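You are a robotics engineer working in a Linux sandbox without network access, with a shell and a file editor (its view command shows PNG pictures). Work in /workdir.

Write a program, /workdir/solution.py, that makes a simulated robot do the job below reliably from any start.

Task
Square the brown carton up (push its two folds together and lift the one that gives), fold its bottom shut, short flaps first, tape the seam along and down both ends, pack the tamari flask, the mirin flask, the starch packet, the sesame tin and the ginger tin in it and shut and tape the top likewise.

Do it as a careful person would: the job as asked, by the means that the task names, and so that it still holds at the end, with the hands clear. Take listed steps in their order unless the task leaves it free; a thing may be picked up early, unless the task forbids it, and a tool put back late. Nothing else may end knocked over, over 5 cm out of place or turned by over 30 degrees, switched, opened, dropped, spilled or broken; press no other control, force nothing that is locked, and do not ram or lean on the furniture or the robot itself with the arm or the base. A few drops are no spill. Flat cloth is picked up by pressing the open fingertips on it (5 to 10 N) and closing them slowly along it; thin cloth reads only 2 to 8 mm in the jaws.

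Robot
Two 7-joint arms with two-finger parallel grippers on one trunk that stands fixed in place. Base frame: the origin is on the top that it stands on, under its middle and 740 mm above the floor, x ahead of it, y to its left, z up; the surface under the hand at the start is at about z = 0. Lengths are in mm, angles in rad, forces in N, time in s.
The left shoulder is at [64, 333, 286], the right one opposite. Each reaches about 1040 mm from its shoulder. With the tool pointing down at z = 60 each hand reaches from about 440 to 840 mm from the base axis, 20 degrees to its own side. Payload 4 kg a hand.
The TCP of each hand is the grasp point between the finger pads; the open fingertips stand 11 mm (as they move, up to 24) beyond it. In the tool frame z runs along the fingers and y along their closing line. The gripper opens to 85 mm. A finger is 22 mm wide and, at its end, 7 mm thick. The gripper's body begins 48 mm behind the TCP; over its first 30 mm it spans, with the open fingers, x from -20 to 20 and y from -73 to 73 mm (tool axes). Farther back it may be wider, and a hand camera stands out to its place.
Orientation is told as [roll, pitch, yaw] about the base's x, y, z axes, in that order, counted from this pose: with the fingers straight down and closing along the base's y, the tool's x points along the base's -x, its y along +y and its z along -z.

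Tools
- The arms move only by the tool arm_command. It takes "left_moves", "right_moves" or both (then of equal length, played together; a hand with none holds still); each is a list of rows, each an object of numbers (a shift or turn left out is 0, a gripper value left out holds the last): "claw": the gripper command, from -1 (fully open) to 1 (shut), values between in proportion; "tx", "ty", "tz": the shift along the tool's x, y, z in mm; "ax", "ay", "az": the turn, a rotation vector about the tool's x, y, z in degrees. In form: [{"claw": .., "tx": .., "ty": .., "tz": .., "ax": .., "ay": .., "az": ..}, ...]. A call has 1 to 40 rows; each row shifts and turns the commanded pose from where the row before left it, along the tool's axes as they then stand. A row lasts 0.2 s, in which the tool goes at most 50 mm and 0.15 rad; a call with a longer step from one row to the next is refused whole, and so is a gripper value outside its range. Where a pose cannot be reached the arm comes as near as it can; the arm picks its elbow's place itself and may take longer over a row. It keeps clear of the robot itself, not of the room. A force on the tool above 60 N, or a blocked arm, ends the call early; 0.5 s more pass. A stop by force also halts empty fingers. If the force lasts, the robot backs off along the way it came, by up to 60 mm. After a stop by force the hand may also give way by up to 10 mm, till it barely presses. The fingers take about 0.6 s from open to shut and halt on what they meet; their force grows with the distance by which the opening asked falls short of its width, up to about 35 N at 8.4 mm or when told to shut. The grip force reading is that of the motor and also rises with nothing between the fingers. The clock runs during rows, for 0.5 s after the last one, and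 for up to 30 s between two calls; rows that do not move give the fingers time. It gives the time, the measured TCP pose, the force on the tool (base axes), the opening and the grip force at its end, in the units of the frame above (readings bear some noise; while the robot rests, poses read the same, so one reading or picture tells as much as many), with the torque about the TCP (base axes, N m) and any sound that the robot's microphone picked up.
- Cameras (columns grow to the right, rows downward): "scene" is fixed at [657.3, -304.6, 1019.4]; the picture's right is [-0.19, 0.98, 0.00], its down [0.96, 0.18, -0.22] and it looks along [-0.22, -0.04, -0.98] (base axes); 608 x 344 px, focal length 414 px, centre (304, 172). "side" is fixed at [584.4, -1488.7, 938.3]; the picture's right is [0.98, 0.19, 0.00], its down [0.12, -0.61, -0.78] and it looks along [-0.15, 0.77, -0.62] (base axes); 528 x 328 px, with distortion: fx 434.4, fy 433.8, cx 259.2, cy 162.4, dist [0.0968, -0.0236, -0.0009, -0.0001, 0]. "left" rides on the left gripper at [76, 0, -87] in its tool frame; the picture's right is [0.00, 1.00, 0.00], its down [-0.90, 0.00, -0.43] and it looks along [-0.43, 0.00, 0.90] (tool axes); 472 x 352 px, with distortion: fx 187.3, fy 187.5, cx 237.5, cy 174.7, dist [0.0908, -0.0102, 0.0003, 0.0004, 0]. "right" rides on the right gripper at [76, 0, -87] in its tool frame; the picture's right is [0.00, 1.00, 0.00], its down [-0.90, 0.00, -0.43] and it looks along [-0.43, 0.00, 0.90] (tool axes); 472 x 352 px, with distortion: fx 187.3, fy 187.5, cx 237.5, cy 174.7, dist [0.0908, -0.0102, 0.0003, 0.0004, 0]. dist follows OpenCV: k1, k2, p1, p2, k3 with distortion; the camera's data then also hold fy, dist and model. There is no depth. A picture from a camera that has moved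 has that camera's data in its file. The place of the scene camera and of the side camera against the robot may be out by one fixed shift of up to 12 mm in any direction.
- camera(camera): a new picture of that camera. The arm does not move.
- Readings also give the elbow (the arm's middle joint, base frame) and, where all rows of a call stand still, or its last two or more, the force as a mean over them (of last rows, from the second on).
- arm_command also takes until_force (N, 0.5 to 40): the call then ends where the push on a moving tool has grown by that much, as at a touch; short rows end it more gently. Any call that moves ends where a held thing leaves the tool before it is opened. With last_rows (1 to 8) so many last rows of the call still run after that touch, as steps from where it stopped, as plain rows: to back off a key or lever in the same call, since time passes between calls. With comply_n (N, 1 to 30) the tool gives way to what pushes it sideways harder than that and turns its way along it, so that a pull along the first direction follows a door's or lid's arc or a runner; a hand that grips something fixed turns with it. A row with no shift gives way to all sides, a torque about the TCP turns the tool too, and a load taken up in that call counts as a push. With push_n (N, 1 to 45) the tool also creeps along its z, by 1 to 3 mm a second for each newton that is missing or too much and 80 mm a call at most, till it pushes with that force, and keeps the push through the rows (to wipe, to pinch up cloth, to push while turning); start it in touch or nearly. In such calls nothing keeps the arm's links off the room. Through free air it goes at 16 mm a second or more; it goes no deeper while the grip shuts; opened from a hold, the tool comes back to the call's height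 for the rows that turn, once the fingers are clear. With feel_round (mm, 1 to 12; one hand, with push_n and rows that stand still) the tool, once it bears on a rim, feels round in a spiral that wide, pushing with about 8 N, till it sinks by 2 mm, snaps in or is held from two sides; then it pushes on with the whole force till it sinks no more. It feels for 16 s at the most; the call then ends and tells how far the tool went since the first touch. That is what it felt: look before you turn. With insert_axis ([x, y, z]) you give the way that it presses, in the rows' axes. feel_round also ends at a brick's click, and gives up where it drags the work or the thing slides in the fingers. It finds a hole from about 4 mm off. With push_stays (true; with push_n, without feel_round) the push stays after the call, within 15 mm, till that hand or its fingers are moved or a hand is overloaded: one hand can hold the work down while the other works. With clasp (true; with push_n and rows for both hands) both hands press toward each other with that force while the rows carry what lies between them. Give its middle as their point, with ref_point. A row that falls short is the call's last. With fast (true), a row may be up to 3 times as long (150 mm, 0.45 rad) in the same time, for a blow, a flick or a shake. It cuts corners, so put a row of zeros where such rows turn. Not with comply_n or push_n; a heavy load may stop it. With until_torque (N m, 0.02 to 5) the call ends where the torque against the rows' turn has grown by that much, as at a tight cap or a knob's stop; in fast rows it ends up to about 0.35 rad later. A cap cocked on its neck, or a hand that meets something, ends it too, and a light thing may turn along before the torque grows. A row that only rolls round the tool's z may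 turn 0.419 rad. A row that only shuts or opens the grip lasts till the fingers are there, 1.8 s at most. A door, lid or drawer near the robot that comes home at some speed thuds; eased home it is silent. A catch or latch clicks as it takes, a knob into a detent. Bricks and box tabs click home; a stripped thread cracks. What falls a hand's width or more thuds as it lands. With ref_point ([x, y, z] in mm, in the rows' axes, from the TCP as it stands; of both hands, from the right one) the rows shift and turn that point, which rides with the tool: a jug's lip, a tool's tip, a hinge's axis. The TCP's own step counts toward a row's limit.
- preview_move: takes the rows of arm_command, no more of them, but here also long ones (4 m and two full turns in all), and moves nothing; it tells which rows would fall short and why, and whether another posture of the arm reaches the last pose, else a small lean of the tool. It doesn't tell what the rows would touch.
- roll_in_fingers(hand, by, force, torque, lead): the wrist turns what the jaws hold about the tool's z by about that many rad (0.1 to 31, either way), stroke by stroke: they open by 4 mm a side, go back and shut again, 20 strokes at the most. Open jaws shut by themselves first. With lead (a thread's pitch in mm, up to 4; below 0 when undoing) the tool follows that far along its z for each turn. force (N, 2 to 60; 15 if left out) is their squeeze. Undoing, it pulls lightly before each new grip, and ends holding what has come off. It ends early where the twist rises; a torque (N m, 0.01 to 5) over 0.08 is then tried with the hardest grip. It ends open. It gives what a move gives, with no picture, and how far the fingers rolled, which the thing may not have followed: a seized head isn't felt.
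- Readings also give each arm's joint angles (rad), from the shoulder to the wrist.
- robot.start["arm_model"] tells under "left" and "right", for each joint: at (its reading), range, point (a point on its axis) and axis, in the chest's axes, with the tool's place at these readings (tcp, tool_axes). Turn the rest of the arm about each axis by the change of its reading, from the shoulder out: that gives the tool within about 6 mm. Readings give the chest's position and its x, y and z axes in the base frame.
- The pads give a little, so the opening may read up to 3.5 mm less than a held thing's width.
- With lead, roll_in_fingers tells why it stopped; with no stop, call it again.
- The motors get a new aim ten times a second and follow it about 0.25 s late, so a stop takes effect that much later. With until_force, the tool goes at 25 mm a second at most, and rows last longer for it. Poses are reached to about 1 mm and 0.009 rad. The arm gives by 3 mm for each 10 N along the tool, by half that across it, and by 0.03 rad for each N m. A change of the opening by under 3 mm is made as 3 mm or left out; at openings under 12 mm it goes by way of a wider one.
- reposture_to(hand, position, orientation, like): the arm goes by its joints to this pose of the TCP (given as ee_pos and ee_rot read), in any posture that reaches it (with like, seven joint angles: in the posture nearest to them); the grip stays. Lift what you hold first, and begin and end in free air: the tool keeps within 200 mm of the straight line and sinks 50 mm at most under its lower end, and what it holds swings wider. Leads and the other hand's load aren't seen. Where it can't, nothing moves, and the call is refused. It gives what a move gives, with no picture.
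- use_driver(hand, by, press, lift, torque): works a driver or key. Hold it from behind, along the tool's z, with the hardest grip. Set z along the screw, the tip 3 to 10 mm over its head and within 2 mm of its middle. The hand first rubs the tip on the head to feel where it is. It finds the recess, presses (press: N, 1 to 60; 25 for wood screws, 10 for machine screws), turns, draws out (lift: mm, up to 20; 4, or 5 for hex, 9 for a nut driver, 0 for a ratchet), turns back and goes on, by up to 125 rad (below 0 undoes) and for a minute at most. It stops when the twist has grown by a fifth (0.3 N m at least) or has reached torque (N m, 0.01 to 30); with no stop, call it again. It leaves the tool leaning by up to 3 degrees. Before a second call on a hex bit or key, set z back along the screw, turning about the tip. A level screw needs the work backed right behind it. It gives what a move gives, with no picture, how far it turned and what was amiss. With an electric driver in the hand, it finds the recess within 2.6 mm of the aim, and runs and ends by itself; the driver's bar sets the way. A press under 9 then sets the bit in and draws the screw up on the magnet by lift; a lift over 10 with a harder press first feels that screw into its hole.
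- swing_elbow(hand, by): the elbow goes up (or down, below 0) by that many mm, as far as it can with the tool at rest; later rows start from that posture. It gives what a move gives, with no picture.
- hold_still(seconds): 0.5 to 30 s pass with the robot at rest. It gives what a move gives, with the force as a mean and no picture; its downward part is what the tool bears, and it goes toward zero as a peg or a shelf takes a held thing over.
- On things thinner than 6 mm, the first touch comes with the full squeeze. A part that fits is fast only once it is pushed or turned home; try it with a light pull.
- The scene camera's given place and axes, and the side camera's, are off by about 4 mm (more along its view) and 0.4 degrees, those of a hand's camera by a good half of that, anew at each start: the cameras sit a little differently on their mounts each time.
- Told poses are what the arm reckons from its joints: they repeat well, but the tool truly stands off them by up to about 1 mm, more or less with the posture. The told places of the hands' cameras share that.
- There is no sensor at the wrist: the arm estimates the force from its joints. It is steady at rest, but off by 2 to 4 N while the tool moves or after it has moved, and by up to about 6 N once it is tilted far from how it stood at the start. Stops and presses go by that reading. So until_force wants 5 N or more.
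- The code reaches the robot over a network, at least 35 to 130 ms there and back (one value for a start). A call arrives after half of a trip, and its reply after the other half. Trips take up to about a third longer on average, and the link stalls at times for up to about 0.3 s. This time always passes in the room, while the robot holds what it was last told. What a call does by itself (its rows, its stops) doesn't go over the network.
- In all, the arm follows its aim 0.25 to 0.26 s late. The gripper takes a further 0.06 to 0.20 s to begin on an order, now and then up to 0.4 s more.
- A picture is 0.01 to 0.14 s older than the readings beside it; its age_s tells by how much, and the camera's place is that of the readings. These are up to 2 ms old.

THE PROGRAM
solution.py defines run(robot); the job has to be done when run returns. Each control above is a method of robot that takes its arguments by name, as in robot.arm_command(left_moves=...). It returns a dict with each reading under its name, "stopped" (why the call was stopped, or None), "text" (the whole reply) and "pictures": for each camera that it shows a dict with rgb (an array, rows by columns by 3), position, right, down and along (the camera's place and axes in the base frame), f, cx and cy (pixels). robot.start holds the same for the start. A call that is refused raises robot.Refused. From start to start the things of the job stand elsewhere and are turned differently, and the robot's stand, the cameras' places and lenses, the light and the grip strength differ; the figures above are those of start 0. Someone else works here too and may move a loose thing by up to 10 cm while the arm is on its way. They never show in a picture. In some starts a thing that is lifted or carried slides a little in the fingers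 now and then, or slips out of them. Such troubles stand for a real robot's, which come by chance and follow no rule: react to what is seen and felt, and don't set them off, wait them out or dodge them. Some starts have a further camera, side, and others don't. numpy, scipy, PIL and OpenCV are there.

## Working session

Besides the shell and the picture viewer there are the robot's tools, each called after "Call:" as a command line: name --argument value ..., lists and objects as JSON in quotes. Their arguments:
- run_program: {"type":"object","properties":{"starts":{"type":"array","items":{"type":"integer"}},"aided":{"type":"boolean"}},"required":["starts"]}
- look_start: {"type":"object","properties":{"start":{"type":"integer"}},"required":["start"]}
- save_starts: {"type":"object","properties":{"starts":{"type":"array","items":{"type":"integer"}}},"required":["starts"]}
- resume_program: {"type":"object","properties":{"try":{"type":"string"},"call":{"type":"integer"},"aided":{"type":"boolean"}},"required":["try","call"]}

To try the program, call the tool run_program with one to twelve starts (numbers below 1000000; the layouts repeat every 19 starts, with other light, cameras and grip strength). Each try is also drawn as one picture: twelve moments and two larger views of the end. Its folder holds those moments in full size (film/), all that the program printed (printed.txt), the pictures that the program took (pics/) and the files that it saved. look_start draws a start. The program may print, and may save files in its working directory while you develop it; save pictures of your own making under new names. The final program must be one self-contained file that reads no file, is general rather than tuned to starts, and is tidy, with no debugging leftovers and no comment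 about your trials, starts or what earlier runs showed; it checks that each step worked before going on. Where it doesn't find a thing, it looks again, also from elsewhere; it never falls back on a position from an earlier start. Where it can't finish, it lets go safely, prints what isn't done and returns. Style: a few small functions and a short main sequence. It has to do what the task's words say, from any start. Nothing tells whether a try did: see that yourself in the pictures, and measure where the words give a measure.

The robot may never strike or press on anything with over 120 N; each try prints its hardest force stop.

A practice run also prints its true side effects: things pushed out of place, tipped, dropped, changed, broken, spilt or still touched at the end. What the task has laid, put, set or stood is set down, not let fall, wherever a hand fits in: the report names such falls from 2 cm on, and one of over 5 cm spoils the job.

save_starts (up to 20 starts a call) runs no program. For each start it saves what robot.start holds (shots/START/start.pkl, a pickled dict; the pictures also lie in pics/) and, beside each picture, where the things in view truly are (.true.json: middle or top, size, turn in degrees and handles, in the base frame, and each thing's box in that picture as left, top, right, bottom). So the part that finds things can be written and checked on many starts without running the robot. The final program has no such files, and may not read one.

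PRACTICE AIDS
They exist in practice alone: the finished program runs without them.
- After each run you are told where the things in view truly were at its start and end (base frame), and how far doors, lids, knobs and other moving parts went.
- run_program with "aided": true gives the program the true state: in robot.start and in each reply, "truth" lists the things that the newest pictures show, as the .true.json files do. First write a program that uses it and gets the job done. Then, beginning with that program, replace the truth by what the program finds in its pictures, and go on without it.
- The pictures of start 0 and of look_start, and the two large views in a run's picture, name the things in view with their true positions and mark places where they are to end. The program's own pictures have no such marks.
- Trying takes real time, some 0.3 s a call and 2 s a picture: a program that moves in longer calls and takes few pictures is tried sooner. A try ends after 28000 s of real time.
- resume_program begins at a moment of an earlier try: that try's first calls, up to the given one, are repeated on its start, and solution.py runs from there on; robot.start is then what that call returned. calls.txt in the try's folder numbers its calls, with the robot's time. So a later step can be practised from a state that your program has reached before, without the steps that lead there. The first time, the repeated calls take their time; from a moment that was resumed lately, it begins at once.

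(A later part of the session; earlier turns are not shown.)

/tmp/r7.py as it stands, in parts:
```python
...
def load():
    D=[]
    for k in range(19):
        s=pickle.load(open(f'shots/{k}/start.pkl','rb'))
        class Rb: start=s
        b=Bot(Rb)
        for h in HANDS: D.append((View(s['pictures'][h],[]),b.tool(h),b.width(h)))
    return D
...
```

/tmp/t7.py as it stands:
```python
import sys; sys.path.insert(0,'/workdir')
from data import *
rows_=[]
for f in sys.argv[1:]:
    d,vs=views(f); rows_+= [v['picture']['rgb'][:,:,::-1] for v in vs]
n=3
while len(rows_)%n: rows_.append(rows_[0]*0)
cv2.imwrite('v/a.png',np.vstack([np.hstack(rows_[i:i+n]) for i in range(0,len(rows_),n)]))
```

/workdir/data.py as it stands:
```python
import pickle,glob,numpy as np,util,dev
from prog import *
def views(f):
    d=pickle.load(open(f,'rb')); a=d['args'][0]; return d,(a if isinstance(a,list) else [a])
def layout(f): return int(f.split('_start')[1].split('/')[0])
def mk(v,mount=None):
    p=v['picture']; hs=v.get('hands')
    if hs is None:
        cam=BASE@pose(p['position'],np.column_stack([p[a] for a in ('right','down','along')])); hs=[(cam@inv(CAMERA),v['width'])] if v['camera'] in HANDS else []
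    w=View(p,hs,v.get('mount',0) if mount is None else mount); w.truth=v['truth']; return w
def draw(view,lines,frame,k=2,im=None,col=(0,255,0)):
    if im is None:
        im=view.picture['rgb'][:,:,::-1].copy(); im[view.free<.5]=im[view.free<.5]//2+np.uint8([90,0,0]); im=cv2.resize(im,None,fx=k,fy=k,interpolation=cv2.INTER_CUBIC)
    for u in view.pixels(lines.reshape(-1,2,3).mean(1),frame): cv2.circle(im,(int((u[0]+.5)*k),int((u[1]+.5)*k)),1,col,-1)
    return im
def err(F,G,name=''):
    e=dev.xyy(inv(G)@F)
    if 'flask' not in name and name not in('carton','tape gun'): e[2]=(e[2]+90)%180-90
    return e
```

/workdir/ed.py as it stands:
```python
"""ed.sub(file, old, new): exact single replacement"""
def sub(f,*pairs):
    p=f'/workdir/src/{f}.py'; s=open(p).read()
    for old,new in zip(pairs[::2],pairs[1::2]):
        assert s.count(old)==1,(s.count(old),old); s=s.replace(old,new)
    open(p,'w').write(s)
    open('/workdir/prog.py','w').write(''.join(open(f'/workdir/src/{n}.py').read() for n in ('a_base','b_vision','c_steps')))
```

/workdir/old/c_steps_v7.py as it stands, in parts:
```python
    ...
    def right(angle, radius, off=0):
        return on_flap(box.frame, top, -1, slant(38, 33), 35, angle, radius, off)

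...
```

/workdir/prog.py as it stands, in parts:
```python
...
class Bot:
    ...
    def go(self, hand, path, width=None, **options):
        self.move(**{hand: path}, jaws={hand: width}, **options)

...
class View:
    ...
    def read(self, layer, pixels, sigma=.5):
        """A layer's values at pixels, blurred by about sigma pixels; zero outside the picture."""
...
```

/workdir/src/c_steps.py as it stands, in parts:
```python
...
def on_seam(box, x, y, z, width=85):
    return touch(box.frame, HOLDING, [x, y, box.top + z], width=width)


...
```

Call:
resume_program --try "091_start394" --call 379 --aided true

```text
start 394: the program ran to its end; ended at 1331 s after 150 calls; force stops 0; side effects: carton back top is still touched; carton front top is still touched; picture: runs/098_start394/film.png
truly, at the start (base frame, mm): tamari flask middle [235.0, -528.0, 17.0], turned -21.0 degrees; brown carton inside top [409.0, -588.0, 74.0], turned -45.0 degrees; mirin flask middle [280.0, -434.0, 17.0], turned -49.0 degrees; starch packet middle [335.0, -376.0, 18.0], turned -40.0 degrees; sesame tin middle [494.0, -271.0, 19.0], turned 35.0 degrees; ginger tin middle [422.0, -245.0, 20.0], turned 58.0 degrees; brown carton left top flap middle [474.0, -480.0, 8.0], turned to 0.0 degrees (shut 90.0, open 0.0); brown carton left wall middle [418.0, -537.0, 8.0], turned to 2.0 degrees (shut 90.0, open 0.0); brown carton front top flap middle [498.0, -499.0, 2.0], turned to 0.0 degrees (shut 90.0, open 0.0); brown carton left bottom flap middle [361.0, -593.0, 8.0], turned to 0.0 degrees (shut 90.0, open 0.0); brown carton front bottom flap middle [380.0, -617.0, 2.0], turned to 0.0 degrees (shut 90.0, open 0.0); brown carton back top flap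 middle [597.0, -598.0, 11.0], turned to 0.0 degrees (shut 90.0, open 0.0); brown carton back wall middle [538.0, -657.0, 11.0], turned to 178.0 degrees (shut 90.0, open 0.0); brown carton back bottom flap middle [479.0, -716.0, 11.0], turned to 0.0 degrees (shut 90.0, open 0.0); brown carton right top flap middle [616.0, -622.0, 4.0], turned to -0.0 degrees (shut 90.0, open 0.0); brown carton right wall middle [559.0, -678.0, 4.0], turned to 2.0 degrees (shut 90.0, open 0.0)
truly, at the end (base frame, mm): brown carton middle [181.0, -178.0, 50.0], turned 62.0 degrees; tamari flask middle [291.0, -140.0, 24.0], turned 154.0 degrees; brown carton inside top [245.0, -212.0, 8.0], turned 62.0 degrees; mirin flask middle [271.0, -177.0, 24.0], turned 148.0 degrees; starch packet middle [223.0, -280.0, 25.0], turned 153.0 degrees; sesame tin middle [207.0, -197.0, 22.0], turned 88.0 degrees; ginger tin middle [275.0, -230.0, 23.0], turned 126.0 degrees; brown carton front top flap middle [213.0, -195.0, 100.0], turned to 87.1 degrees (shut 90.0, open 0.0); brown carton back top flap middle [278.0, -226.0, 98.0], turned to 90.3 degrees (shut 90.0, open 0.0); brown carton right top flap middle [277.0, -152.0, 94.0], turned to 90.0 degrees (shut 90.0, open 0.0); brown carton left top flap middle [214.0, -268.0, 94.0], turned to 90.0 degrees (shut 90.0, open 0.0); brown carton back wall middle [309.0, -243.0, 50.0], turned to 91.3 degrees (shut 90.0, open 0.0); brown carton left wall middle [198.0, -300.0, 50.0], turned to 88.7 degrees (shut 90.0, open 0.0); brown carton right wall middle [293.0, -120.0, 50.0], turned to 88.7 degrees (shut 90.0, open 0.0); brown carton front bottom flap middle [213.0, -195.0, 2.0], turned to 90.0 degrees (shut 90.0, open 0.0); brown carton back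 bottom flap middle [278.0, -226.0, 2.0], turned to 90.0 degrees (shut 90.0, open 0.0)
truly, parts that move: brown carton left top flap turns from 90 (shut) to 0 (open) degrees: 0 at the start, -1.3 to 129.6 on the way, 90 at the end; brown carton left wall turns from 90 (shut) to 0 (open) degrees: 2 at the start, 2 to 134 on the way, 88.7 at the end; brown carton front top flap turns from 90 (shut) to 0 (open) degrees: 0 at the start, -53.9 to 91.4 on the way, 87.1 at the end; brown carton left bottom flap turns from 90 (shut) to 0 (open) degrees: 0 at the start, 0 to 130.9 on the way, 89.7 at the end; brown carton front bottom flap turns from 90 (shut) to 0 (open) degrees: 0 at the start, -3 to 90.4 on the way, 90 at the end; brown carton back top flap turns from 90 (shut) to 0 (open) degrees: 0 at the start, -52 to 90.3 on the way, 90.3 at the end; brown carton back wall turns from 90 (shut) to 0 (open) degrees: 178 at the start, 46 to 178 on the way, 91.3 at the end; brown carton back bottom flap turns from 90 (shut) to 0 (open) degrees: 0 at the start, -58.7 to 90.3 on the way, 90 at the end
#50 right_gun:1011 stopped in row 8 (right hand): the held thing left the tool; the commanded pose is now the measured one
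Trying again: stopped in row 8 (right hand): the held thing left the tool; the commanded pose is now the measured one.
#88 stow_gun:1094 stopped in row 10 (right hand): the force on the tool changed by as much as was asked; the commanded pose now lies on the row's line, as far along as the tool got
Trying again: the tape does not hold the seam.
Trying again: the left arm finds no way.
Trying again: the left arm finds no way.
#132 fold_long_flaps:962 out of reach
TROUBLE out of reach ['retry:711', 'seal:1145', 'fold_long_flaps:962', 'go:259', 'move:256']
```

```bash
cd /workdir; cut -c1-200 runs/098_start394/log.txt | grep -v "survey" | sed -n '1,105p'
```

```text
#1 1027s press_long_flaps:968 L[195.  87. 223.] e0 F[0.3 1.6 0.1] w85.2 
#2 1028s press_long_flaps:969 L[275.  91. 183.] e0 F[-1.6  0.6  1.2] w85.2 
         [[186.  108.2  50. ] yaw 118.0 tilt 90 bbf=90 btf=48 bw=91 fbf=90 ftf=49 lbf=90 ltf=88 lw=89 rtf=87]
#4 1031s press_long_flaps:970 L[276.  88. 114.] e6 F[ 1.6 -0.2 11.2] w85.7 
         
#6 1032s find_box:678 R[342. 101. 368.] e0 F[-0.3  1.3  0.4] w84.7 
#7 1033s find_box:678 R[341. 101. 368.] e0 F[-0.4  1.3  0.4] w84.7 
   #9 find_box:678 locate_box q0.58 [249.5 143.8 118.4] [90 90 84 82] err [ 2.5 -0.4  0.4] [ 0.  0. -6. -1.] [[186.7 107.5  50. ] yaw 118.0 tilt 90 bbf=90 btf=83 bw=91 fbf=90 ftf=90 lbf=90 ltf=90 lw=8
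#40 1086s close_in:653 R[795. -89. 193.] e0 F[-0.   0.6  0.7] w84.7 
   #41 close_in:654 locate q0.26 overturned gun [797.7  -3.2  85.2] False 
#42 1088s right_gun:1000 R[ 769. -132.  137.] e0 F[0.1 0.1 1.6] w84.7 
#43 1089s right_gun:1001 R[ 771. -132.   58.] e1 F[0.6 0.8 0.9] w54.7 
#44 1091s right_gun:1002 R[ 770. -132.   27.] e1 F[ 0.5 -0.5  0. ] w54.7 
#45 1092s right_gun:1003 R[ 770. -132.   27.] e0 F[ 0.4 -0.4 -0.1] w22.1 
#46 1099s right_gun:1005 R[781.   8. 302.] e1 F[ 0.2 -0.5 -1.9] w22.1 
#47 1101s right_gun:1006 R[781.   9. 347.] e1 F[ 0.2  0.1 -3.8] w22.1 
#48 1102s right_gun:1007 R[781.   9. 347.] e0 F[-0.   0.4 -4.2] w22.1 
#49 1107s right_gun:1010 R[840. -21. 350.] e0 F[-0.9 -0.1 -3.6] w22.1 
#50 1110s right_gun:1011 R[852. -48. 325.] e0 F[0.1 2.5 0.5] w0.0 stopped in row 8 (right hand): the held thing left the tool; the commanded pose is now the measured one
TROUBLE right_gun:1011 stopped in row 8 (right hand): the held thing left the tool; the commanded pose is now the measured one
#56 1122s fetch_gun:1061 R[905. -57. 288.] e0 F[-0.2  0.6  0.3] w85.2 
#57 1127s close_in:653 R[ 786. -266.  142.] e0 F[0.3 1.7 0.5] w85.2 
   #58 close_in:654 locate q0.32 tape gun [ 843.9 -192.    41.5] False 
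#59 1128s fetch_gun:1064 R[ 785. -266.   72.] e1 F[0.2 1.9 2.1] w55.2 
#60 1131s fetch_gun:1065 R[ 814. -241.   25.] e1 F[-0.6  0.8  1.8] w55.2 
#61 1133s fetch_gun:1066 R[ 814. -242.   26.] e1 F[-0.6  0.5  4.6] w22.1 
#62 1134s fetch_gun:1070 R[ 814. -241.   46.] e0 F[-0.8  0.5 -3.2] w22.1 
#63 1136s fetch_gun:1071 R[817. -75. 196.] e0 F[-0.1  1.3 -3.2] w22.1 
   #64 gun_grasp:1077 locate_held_gun q0.64 [-55.3 -17.   25.2] a39.9 [-57.8 -17.   25.8] a39.1
#65 1137s seal:1149 L[276.  87. 113.] e6 F[ 1.1 -3.4 14.6] w85.7 
#66 1141s run_tape:1115 R[186. 251. 359.] e1 F[-2.3  1.5 -5. ] w22.1 
   #67 gun_grasp:1077 locate_held_gun q0.75 [-56.1 -17.   23.8] a39.5 [-57.3 -17.   26.2] a38.7
#68 1143s run_tape:1117 R[182. 258. 254.] e1 F[-1.9  1.8 -5.3] w22.1 
#69 1146s run_tape:1118 R[192. 237. 255.] e2 F[-4.6  6.2 -4.7] w22.1 heard: rip 
#70 1152s run_tape:1119 R[213. 195. 305.] e5 F[-9.5 11.  -6.1] w27.6 heard: rip 
#71 1153s run_tape:1120 L[135. 127. 181.] e3 F[-0.6  0.9  0.5] w85.2 
   #72 gun_grasp:1077 locate_held_gun q0.65 [-56.5 -17.   26.2] a36.4 [-57.5 -17.   26.6] a36.1
#73 1158s run_tape:1122 R[295.  52. 280.] e2 F[-2.8  3.  -4.2] w22.1 
   #74 gun_grasp:1077 locate_held_gun q0.61 [-57.3 -17.   28.3] a35.5 [-57.7 -17.   27.1] a35.8
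#75 1162s run_tape:1124 R[364. -70. 226.] e2 F[-5.7 10.5 -1.4] w22.3 
#76 1164s run_tape:1125 L[225. 181. 103.] e3 F[-1.1  1.6  2.4] w85.2 
#77 1167s run_tape:1126 R[ 386. -110.  225.] e1 F[-5.4  4.9  0.3] w22.3 
#78 1169s run_tape:1128 R[ 376. -106.  214.] e2 F[-3.3 -0.8  1. ] w22.1 
#79 1171s run_tape:1130 R[369. -89. 214.] e0 F[-1.1 -1.1  0.2] w22.1 
#80 1174s run_tape:1131 R[360. -75. 183.] e0 F[-1.4 -1.   4.4] w22.1 
#81 1177s run_tape:1133 R[329. -15. 234.] e2 F[-0.   0.1 -2.1] w22.1 
#82 1179s run_tape:1134 R[373. -98. 332.] e2 F[-2.3  3.3 -5.2] w22.1 heard: snap 
#83 1181s run_tape:1136 L[190. 162. 260.] e3 F[-0.1  0.6  1.6] w85.2 
#84 1182s stow_gun:1090 R[520.  41. 299.] e2 F[-0.   2.  -3.7] w22.1 
#85 1185s stow_gun:1091 R[816. -76. 194.] e2 F[-0.8  2.4 -4.3] w22.1 
   #86 gun_grasp:1077 locate_held_gun q0.63 [-55.9 -17.   24.4] a39.4 [-58.7 -17.   25.4] a38.7
#87 1187s stow_gun:1093 R[965. -81.  47.] e3 F[-0.   2.5 -5.1] w22.1 
#88 1190s stow_gun:1094 R[966. -81.  25.] e0 F[-1.3  1.6 -1.9] w22.1 stopped in row 10 (right hand): the force on the tool changed by as much as was asked; the commanded pose now lies on the row's lin
#89 1192s stow_gun:1096 R[965. -80.  24.] e2 F[-0.7  3.  -1.3] w55.7 
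#90 1194s stow_gun:1097 R[ 964. -118.  189.] e2 F[0.8 2.5 0.5] w55.7 
#91 1195s find_box:678 R[ 964. -118.  189.] e2 F[0.3 2.5 0.4] w85.2 
#92 1205s find_box:678 R[341. 101. 369.] e0 F[ 1.   0.6 -1.1] w85.2 
#93 1206s find_box:678 L[190. 162. 260.] e0 F[-0.   0.8  1.1] w85.2 
#94 1215s find_box:678 L[178. 254. 369.] e0 F[-1.6 -0.3  1.1] w85.2 
   #96 find_box:678 locate_box q0.50 [319.9  25.8 107.4] [90 90 78 60] err [3.3 2.4 0.4] [ 2.  4. 45. 12.] [[253.9   2.1  50. ] yaw 107.0 tilt 90 bbf=90 btf=48 bw=91 ftf=33 ltf=86 lw=89 rbf=90 rtf=88 
#97 1219s seal:1153 R[369. -84. 191.] e0 F[-0.6  2.3 -1.2] w85.2 
TROUBLE seal:1154 the tape does not hold the seam
#98 1220s back_off:694 R[369. -83. 191.] e0 F[-0.6  2.3 -1.1] w85.2 
#99 1222s back_off:698 R[ 361. -107.  368.] e1 F[-0.   2.3 -1.7] w85.2 
#100 1223s find_box:678 R[ 361. -107.  368.] e1 F[-0.1  2.1 -1.6] w85.2 
#101 1226s find_box:678 R[341. 102. 368.] e0 F[ 1.2 -0.2 -0.5] w85.2 
#102 1227s find_box:678 L[178. 254. 369.] e0 F[-1.6 -0.3  1.1] w85.2 
#103 1228s find_box:678 L[178. 254. 369.] e0 F[-1.5 -0.2  1. ] w85.2 
   #105 find_box:678 locate_box q0.43 [321.6  24.  107.7] [78 78 34 62] err [1.1 1.3 0.7] [-10.  -8.   1.  14.] [[253.9   2.1  50. ] yaw 107.0 tilt 90 bbf=90 btf=48 bw=91 ftf=33 ltf=86 lw=89 rbf=90 rt
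#106 1231s fold_long_flaps:948 L[177. 254. 369.] e0 F[-0.6  0.8  0.9] w0.0 R[341. 101. 368.] e0 F[ 1.2 -0.5 -0.1] w85.2 
fold_long_flaps:949 TROUBLE a move was refused: it found no way there; nothing moved
#107 1245s fold_long_flaps:949 L[238. 122. 342.] e0 F[-0.1  0.3  1.1] w0.0 
fold_long_flaps:949 TROUBLE a move was refused: it found no way there; nothing moved
fold_long_flaps:949 TROUBLE a move was refused: it found no way there; nothing moved
fold_long_flaps:949 TROUBLE a move was refused: it found no way there; nothing moved
#108 1246s fold_long_flaps:949 L[238. 122. 341.] e0 F[-0.   0.1  1.1] w0.0 
fold_long_flaps:949 TROUBLE a move was refused: it found no way there; nothing moved
fold_long_flaps:949 TROUBLE a move was refused: it found no way there; nothing moved
fold_long_flaps:949 TROUBLE a move was refused: it found no way there; nothing moved
#109 1247s fold_long_flaps:949 L[238. 122. 341.] e0 F[-0.1  0.3  1.1] w0.0 
fold_long_flaps:949 TROUBLE a move was refused: it found no way there; nothing moved
fold_long_flaps:949 TROUBLE a move was refused: it found no way there; nothing moved
TROUBLE fold_long_flaps:949 the left arm finds no way
#110 1248s find_box:678 R[341. 101. 368.] e0 F[ 1.1 -0.2 -0.6] w85.2 
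#111 1249s find_box:678 R[341. 101. 368.] e0 F[ 1.  -0.3 -0.4] w85.2 
#112 1251s find_box:678 L[238. 122. 341.] e0 F[-0.2  0.2  1.1] w85.2 
#113 1265s find_box:678 L[178. 254. 368.] e0 F[0.8 0.  1.3] w85.2 
   #115 find_box:678 locate_box q0.43 [322.9  23.1 108.1] [78 78 34 62] err [-0.1  0.3  1.1] [-10.  -8.   1.  14.] [[253.9   2.1  50. ] yaw 107.0 tilt 90 bbf=90 btf=48 bw=91 ftf=33 ltf=86 lw=89 rbf=90
#116 1268s fold_long_flaps:948 L[178. 254. 369.] e0 F[ 1.4 -0.6  1.8] w0.0 R[341. 101. 368.] e0 F[ 0.9 -0.2 -0.2] w85.2 
fold_long_flaps:949 TROUBLE a move was refused: it found no way there; nothing moved
#117 1282s fold_long_flaps:949 L[239. 121. 341.] e0 F[-0.   0.1  0. ] w0.0 
fold_long_flaps:949 TROUBLE a move was refused: it found no way there; nothing moved
fold_long_flaps:949 TROUBLE a move was refused: it found no way there; nothing moved
fold_long_flaps:949 TROUBLE a move was refused: it found no way there; nothing moved
#118 1283s fold_long_flaps:949 L[239. 121. 341.] e0 F[-0.1  0.2  0. ] w0.0 
fold_long_flaps:949 TROUBLE a move was refused: it found no way there; nothing moved
fold_long_flaps:949 TROUBLE a move was refused: it found no way there; nothing moved
fold_long_flaps:949 TROUBLE a move was refused: it found no way there; nothing moved
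#119 1284s fold_long_flaps:949 L[239. 121. 341.] e0 F[0.1 0.2 0. ] w0.0 
fold_long_flaps:949 TROUBLE a move was refused: it found no way there; nothing moved
fold_long_flaps:949 TROUBLE a move was refused: it found no way there; nothing moved
TROUBLE fold_long_flaps:949 the left arm finds no way
#120 1285s find_box:678 R[341. 101. 368.] e0 F[ 1.  -0.3 -0.2] w85.2 
#121 1286s find_box:678 R[341. 101. 368.] e0 F[ 0.9 -0.2 -0.4] w85.2 
#122 1287s find_box:678 L[239. 121. 341.] e0 F[-0.3  1.   0.5] w85.2 
```

View /workdir/runs/098_start394/film.png

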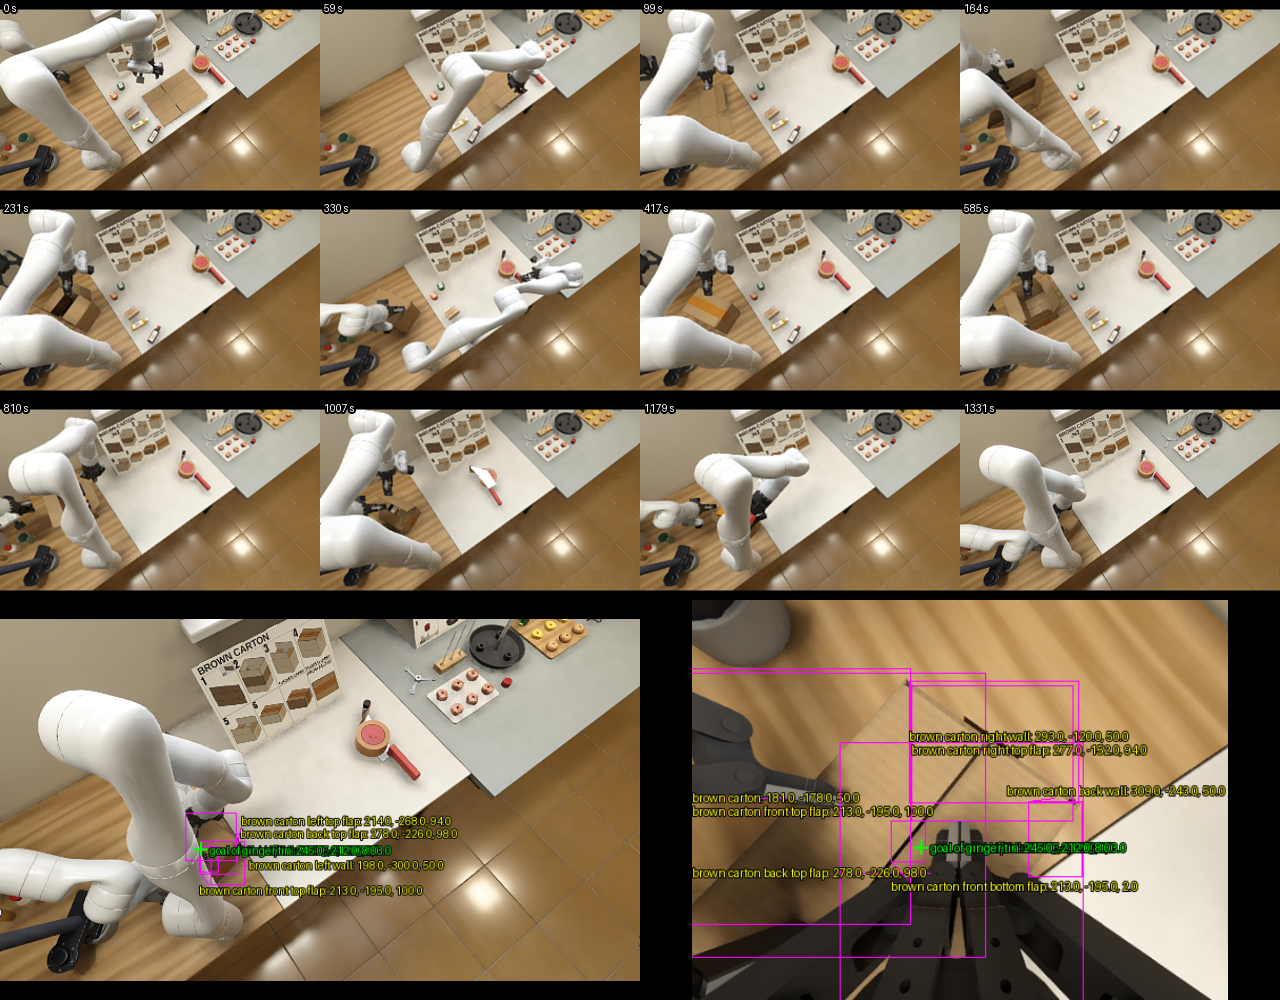

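```bash
cd /workdir; python3 - <<'E'
import cv2,pickle,glob,numpy as np
d=pickle.load(open(glob.glob('/workdir/runs/098_start394/see/009_*')[0],'rb'))
ims=[v['picture']['rgb'][:,:,::-1] for v in d['args'][0]]
cv2.imwrite('/workdir/v/a.png',cv2.resize(np.hstack(ims),None,fx=1.6,fy=1.6,interpolation=cv2.INTER_CUBIC))
E
```

```text
(no output)
```

View /workdir/v/a.png

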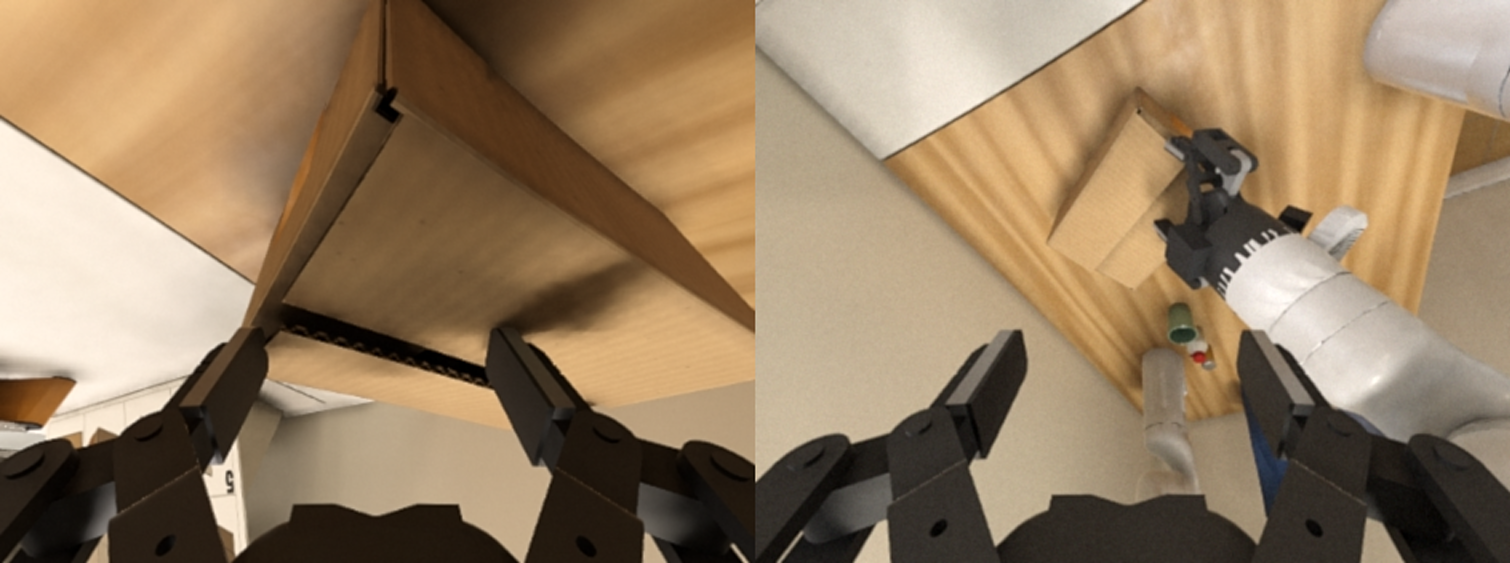

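```bash
cd /workdir; cat > e_tmp.py <<'E'
from ed import sub
sub('c_steps','''    for z in (1, -5):
        bot.go(L, on_seam(box, -55, 0, z, 65), 65, step=8, wait=2)
    bot.go(R, right(90, 27, 110))
''','''    hold_seam(bot)
    bot.go(R, right(90, 27, 110))
''',
'''    bot.go(L, on_seam(bot.box, -55, 0, 70))
    bot.go(L, on_seam(bot.box, -55, 0, -5), step=8, wait=2)
''','''    bot.go(L, on_seam(bot.box, -35, 0, 70))
    bot.go(L, on_seam(bot.box, -35, 0, 5), step=8)
    hold_seam(bot)
''',
'''def fold_long_flaps(bot):''','''def hold_seam(bot):
    for z in (1, -5):
        bot.go(L, on_seam(bot.box, -55, 0, z, 65), 65, step=8, wait=2)


def fold_long_flaps(bot):''')
E
python3 e_tmp.py; python3 - <<'E'
import glob,re,collections
c=collections.Counter()
for f in glob.glob('/workdir/runs/0[789]*/log.txt'):
    L=open(f).read().split('\n'); prev=''
    for l in L:
        if 'locate_box' in l and prev=='fold':
            m=re.search(r'\] \[\s*(-?\d+)\s+(-?\d+)\s+(-?\d+)\s+(-?\d+)\] err',l); t=re.findall(r'([bf])([bt])f=(-?\d+)',l)
            if m: c[min(int(m[3]),int(m[4]))]+=1
            prev=''
        if 'fold_long_flaps' in l: prev='fold'
print(sorted(c.items()))
E
```

```text
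[(34, 1), (36, 1), (84, 3), (86, 6), (88, 28), (90, 31)]
```

Call:
resume_program --try "091_start394" --call 379 --aided true

```text
start 394: the program ran to its end; ended at 1246 s after 115 calls; force stops 0; side effects: none; picture: runs/099_start394/film.png
truly, at the start (base frame, mm): tamari flask middle [235.0, -528.0, 17.0], turned -21.0 degrees; brown carton inside top [409.0, -588.0, 74.0], turned -45.0 degrees; mirin flask middle [280.0, -434.0, 17.0], turned -49.0 degrees; starch packet middle [335.0, -376.0, 18.0], turned -40.0 degrees; sesame tin middle [494.0, -271.0, 19.0], turned 35.0 degrees; ginger tin middle [422.0, -245.0, 20.0], turned 58.0 degrees; brown carton left top flap middle [474.0, -480.0, 8.0], turned to 0.0 degrees (shut 90.0, open 0.0); brown carton left wall middle [418.0, -537.0, 8.0], turned to 2.0 degrees (shut 90.0, open 0.0); brown carton front top flap middle [498.0, -499.0, 2.0], turned to 0.0 degrees (shut 90.0, open 0.0); brown carton left bottom flap middle [361.0, -593.0, 8.0], turned to 0.0 degrees (shut 90.0, open 0.0); brown carton front bottom flap middle [380.0, -617.0, 2.0], turned to 0.0 degrees (shut 90.0, open 0.0); brown carton back top flap middle [597.0, -598.0, 11.0], turned to 0.0 degrees (shut 90.0, open 0.0); brown carton back wall middle [538.0, -657.0, 11.0], turned to 178.0 degrees (shut 90.0, open 0.0); brown carton back bottom flap middle [479.0, -716.0, 11.0], turned to 0.0 degrees (shut 90.0, open 0.0); brown carton right top flap middle [616.0, -622.0, 4.0], turned to -0.0 degrees (shut 90.0, open 0.0); brown carton right wall middle [559.0, -678.0, 4.0], turned to 2.0 degrees (shut 90.0, open 0.0)
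truly, at the end (base frame, mm): brown carton middle [209.0, -76.0, 50.0], turned 77.0 degrees; red tape gun middle [711.0, -773.0, 29.0], turned 47.0 degrees; chicken chunk middle [891.0, -870.0, 20.0], turned -163.0 degrees; chicken chunk middle [840.0, -921.0, 20.0], turned 135.0 degrees; brown carton right top flap middle [295.0, -27.0, 94.0], turned to 90.0 degrees (shut 90.0, open 0.0); skewer brace middle [963.0, -802.0, 7.0], turned 15.0 degrees; brown carton front top flap middle [244.0, -85.0, 98.0], turned to 90.3 degrees (shut 90.0, open 0.0); brown carton back top flap middle [315.0, -99.0, 98.0], turned to 90.3 degrees (shut 90.0, open 0.0); chicken chunk middle [942.0, -921.0, 20.0], turned -116.0 degrees; brown carton right wall middle [303.0, 7.0, 50.0], turned to 88.8 degrees (shut 90.0, open 0.0); chicken chunk middle [891.0, -972.0, 20.0], turned -178.0 degrees; meat board middle [916.0, -946.0, 4.0], turned -45.0 degrees; steel skewer middle [1021.0, -864.0, 90.0], turned -45.0 degrees; brown carton left top flap middle [264.0, -156.0, 94.0], turned to 90.0 degrees (shut 90.0, open 0.0); brown carton back wall middle [350.0, -107.0, 50.0], turned to 91.2 degrees (shut 90.0, open 0.0); steel skewer middle [1051.0, -894.0, 90.0], turned -45.0 degrees
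truly, parts that move: brown carton left top flap turns from 90 (shut) to 0 (open) degrees: 0 at the start, 0 to 90.1 on the way, 90 at the end; brown carton left wall turns from 90 (shut) to 0 (open) degrees: 2 at the start, 2 to 88.9 on the way, 88.8 at the end; brown carton front top flap turns from 90 (shut) to 0 (open) degrees: 0 at the start, 0 to 90.4 on the way, 90.3 at the end; brown carton left bottom flap turns from 90 (shut) to 0 (open) degrees: 0 at the start, 0 to 89.7 on the way, 89.7 at the end; brown carton front bottom flap turns from 90 (shut) to 0 (open) degrees: 0 at the start, 0 to 90 on the way, 90 at the end; brown carton back top flap turns from 90 (shut) to 0 (open) degrees: 0 at the start, 0 to 90.3 on the way, 90.3 at the end; brown carton back wall turns from 90 (shut) to 0 (open) degrees: 178 at the start, 91.1 to 178 on the way, 91.2 at the end; brown carton back bottom flap turns from 90 (shut) to 0 (open) degrees: 0 at the start, 0 to 0 on the way, 0 at the end
#112 slide_gun:1053 stopped in row 15 (right hand): the held thing left the tool; the commanded pose is now the measured one
done
```

```bash
cd /workdir; cut -c1-200 runs/099_start394/log.txt | grep -E "press_long|hold_seam|run_tape|locate_box|is_taped|right_gun" | cut -c1-170; python3 /tmp/t7.py runs/099_start394/see/*is_taped.pkl
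```

```text
#1 1027s press_long_flaps:972 L[195.  87. 223.] e0 F[0.3 1.6 0.1] w85.2 
#2 1028s press_long_flaps:973 L[266. 109. 183.] e1 F[-1.6  1.1  1.2] w85.2 
#4 1030s press_long_flaps:974 L[266. 108. 122.] e3 F[-0.4  1.2  9.1] w86.9 
#6 1032s hold_seam:942 L[273.  91. 123.] e3 F[-1.6  4.9  7.4] w64.3 
#7 1033s hold_seam:942 L[274.  90. 120.] e5 F[-2.3  3.8 13.5] w65.3 
   #11 find_box:678 locate_box q0.51 [262.2 135.6 122.2] [90 90 90 90] None [[200.8  96.2  50. ] yaw 122.0 tilt 90 btf=90 bw=91 ftf=90 ltf=90 lw=89 rbf=90 rtf=90]
#44 1090s right_gun:1005 R[ 769. -131.  137.] e0 F[ 0.7 -0.1  1.8] w84.7 
#45 1091s right_gun:1006 R[ 770. -131.   58.] e1 F[1.  0.8 1.1] w54.7 
#46 1093s right_gun:1007 R[ 769. -131.   26.] e1 F[ 0.4 -0.2  0.4] w54.7 
#47 1095s right_gun:1008 R[ 769. -131.   27.] e0 F[ 0.8 -0.4 -0.5] w22.1 
#48 1101s right_gun:1010 R[781.   9. 302.] e1 F[ 0.1 -0.7 -2.8] w22.1 
#49 1103s right_gun:1011 R[782.   8. 346.] e1 F[ 0.1 -1.  -4.4] w22.1 
#50 1104s right_gun:1012 R[782.   8. 346.] e1 F[ 0.5 -1.2 -3.8] w22.1 
#51 1109s right_gun:1015 R[840. -20. 349.] e0 F[-0.1  0.1 -3.3] w22.1 
#52 1112s right_gun:1016 R[860. -67. 307.] e1 F[-1.2  3.  -4.2] w22.1 
#53 1114s right_gun:1017 R[861. -68. 241.] e4 F[-0.4  0.6  3.2] w22.1 
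#54 1116s right_gun:1018 R[860. -67. 241.] e4 F[-1.6  2.7 -2.8] w22.1 
#55 1120s right_gun:1019 R[ 861. -165.   49.] e3 F[-0.4  0.5  4.2] w22.1 
#56 1122s right_gun:1021 R[ 861. -165.   50.] e4 F[0.2 0.1 0.6] w54.7 
#57 1123s right_gun:1022 R[ 860. -165.  147.] e1 F[ 0.6 -0.5  0. ] w85.2 
#73 1152s run_tape:1120 R[193. 238. 360.] e1 F[-2.1  2.2 -4.4] w22.1 
#75 1155s run_tape:1122 R[187. 244. 255.] e1 F[-1.7  1.8 -4.9] w22.1 
#76 1157s run_tape:1123 R[199. 225. 255.] e2 F[-5.   5.4 -5.7] w22.1 heard: rip 
#77 1163s run_tape:1124 R[226. 181. 313.] e8 F[-3.4  4.  14.6] w22.1 heard: rip, rip, rip 
#78 1164s run_tape:1125 L[149. 109. 183.] e1 F[-0.7  1.6  0.9] w84.7 
#80 1168s run_tape:1127 R[312.  47. 286.] e5 F[-3.   4.2 11.3] w22.3 heard: rip, rip 
#82 1173s run_tape:1129 R[388. -74. 229.] e4 F[-3.   4.6  5.5] w22.8 heard: rip, rip, rip 
#83 1176s run_tape:1130 L[236. 170. 113.] e7 F[-4.5  3.2 19.3] w85.7 
#84 1178s run_tape:1131 R[ 412. -110.  225.] e2 F[-3.3  3.8 -4.8] w22.1 heard: rip 
#85 1180s run_tape:1133 R[ 402. -105.  214.] e2 F[-2.5  3.  -4.6] w22.1 
#86 1182s run_tape:1135 R[398. -98. 214.] e0 F[ 2.7 -4.9 -0.9] w22.3 heard: rip 
#87 1184s run_tape:1136 R[397. -96. 182.] e0 F[ 3.7 -5.1 -0.8] w22.3 heard: rip, snap, rip 
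#88 1188s run_tape:1138 R[365. -45. 231.] e2 F[ 2.9 -6.4 -2.6] w22.3 heard: snap 
#89 1190s run_tape:1139 R[ 399. -100.  333.] e1 F[-1.8  3.5 -5.4] w22.3 
#90 1191s run_tape:1141 L[202. 148. 262.] e1 F[-0.8  1.1  1. ] w84.7 
   #103 find_box:678 locate_box q0.60 [263.  133.5 122.8] [90 90 86 86] None [[201.5  94.   50. ] yaw 122.0 tilt 90 btf=90 bw=91 ftf=90 ltf=90 lw=89 rtf=90 rw=89]
   #106 seal:1159 is_taped q0.18 [10. 16. 18.] True [[201.5  94.   50. ] yaw 122.0 tilt 90 btf=90 bw=91 ftf=90 ltf=90 lw=89 rtf=90 rw=89]
```

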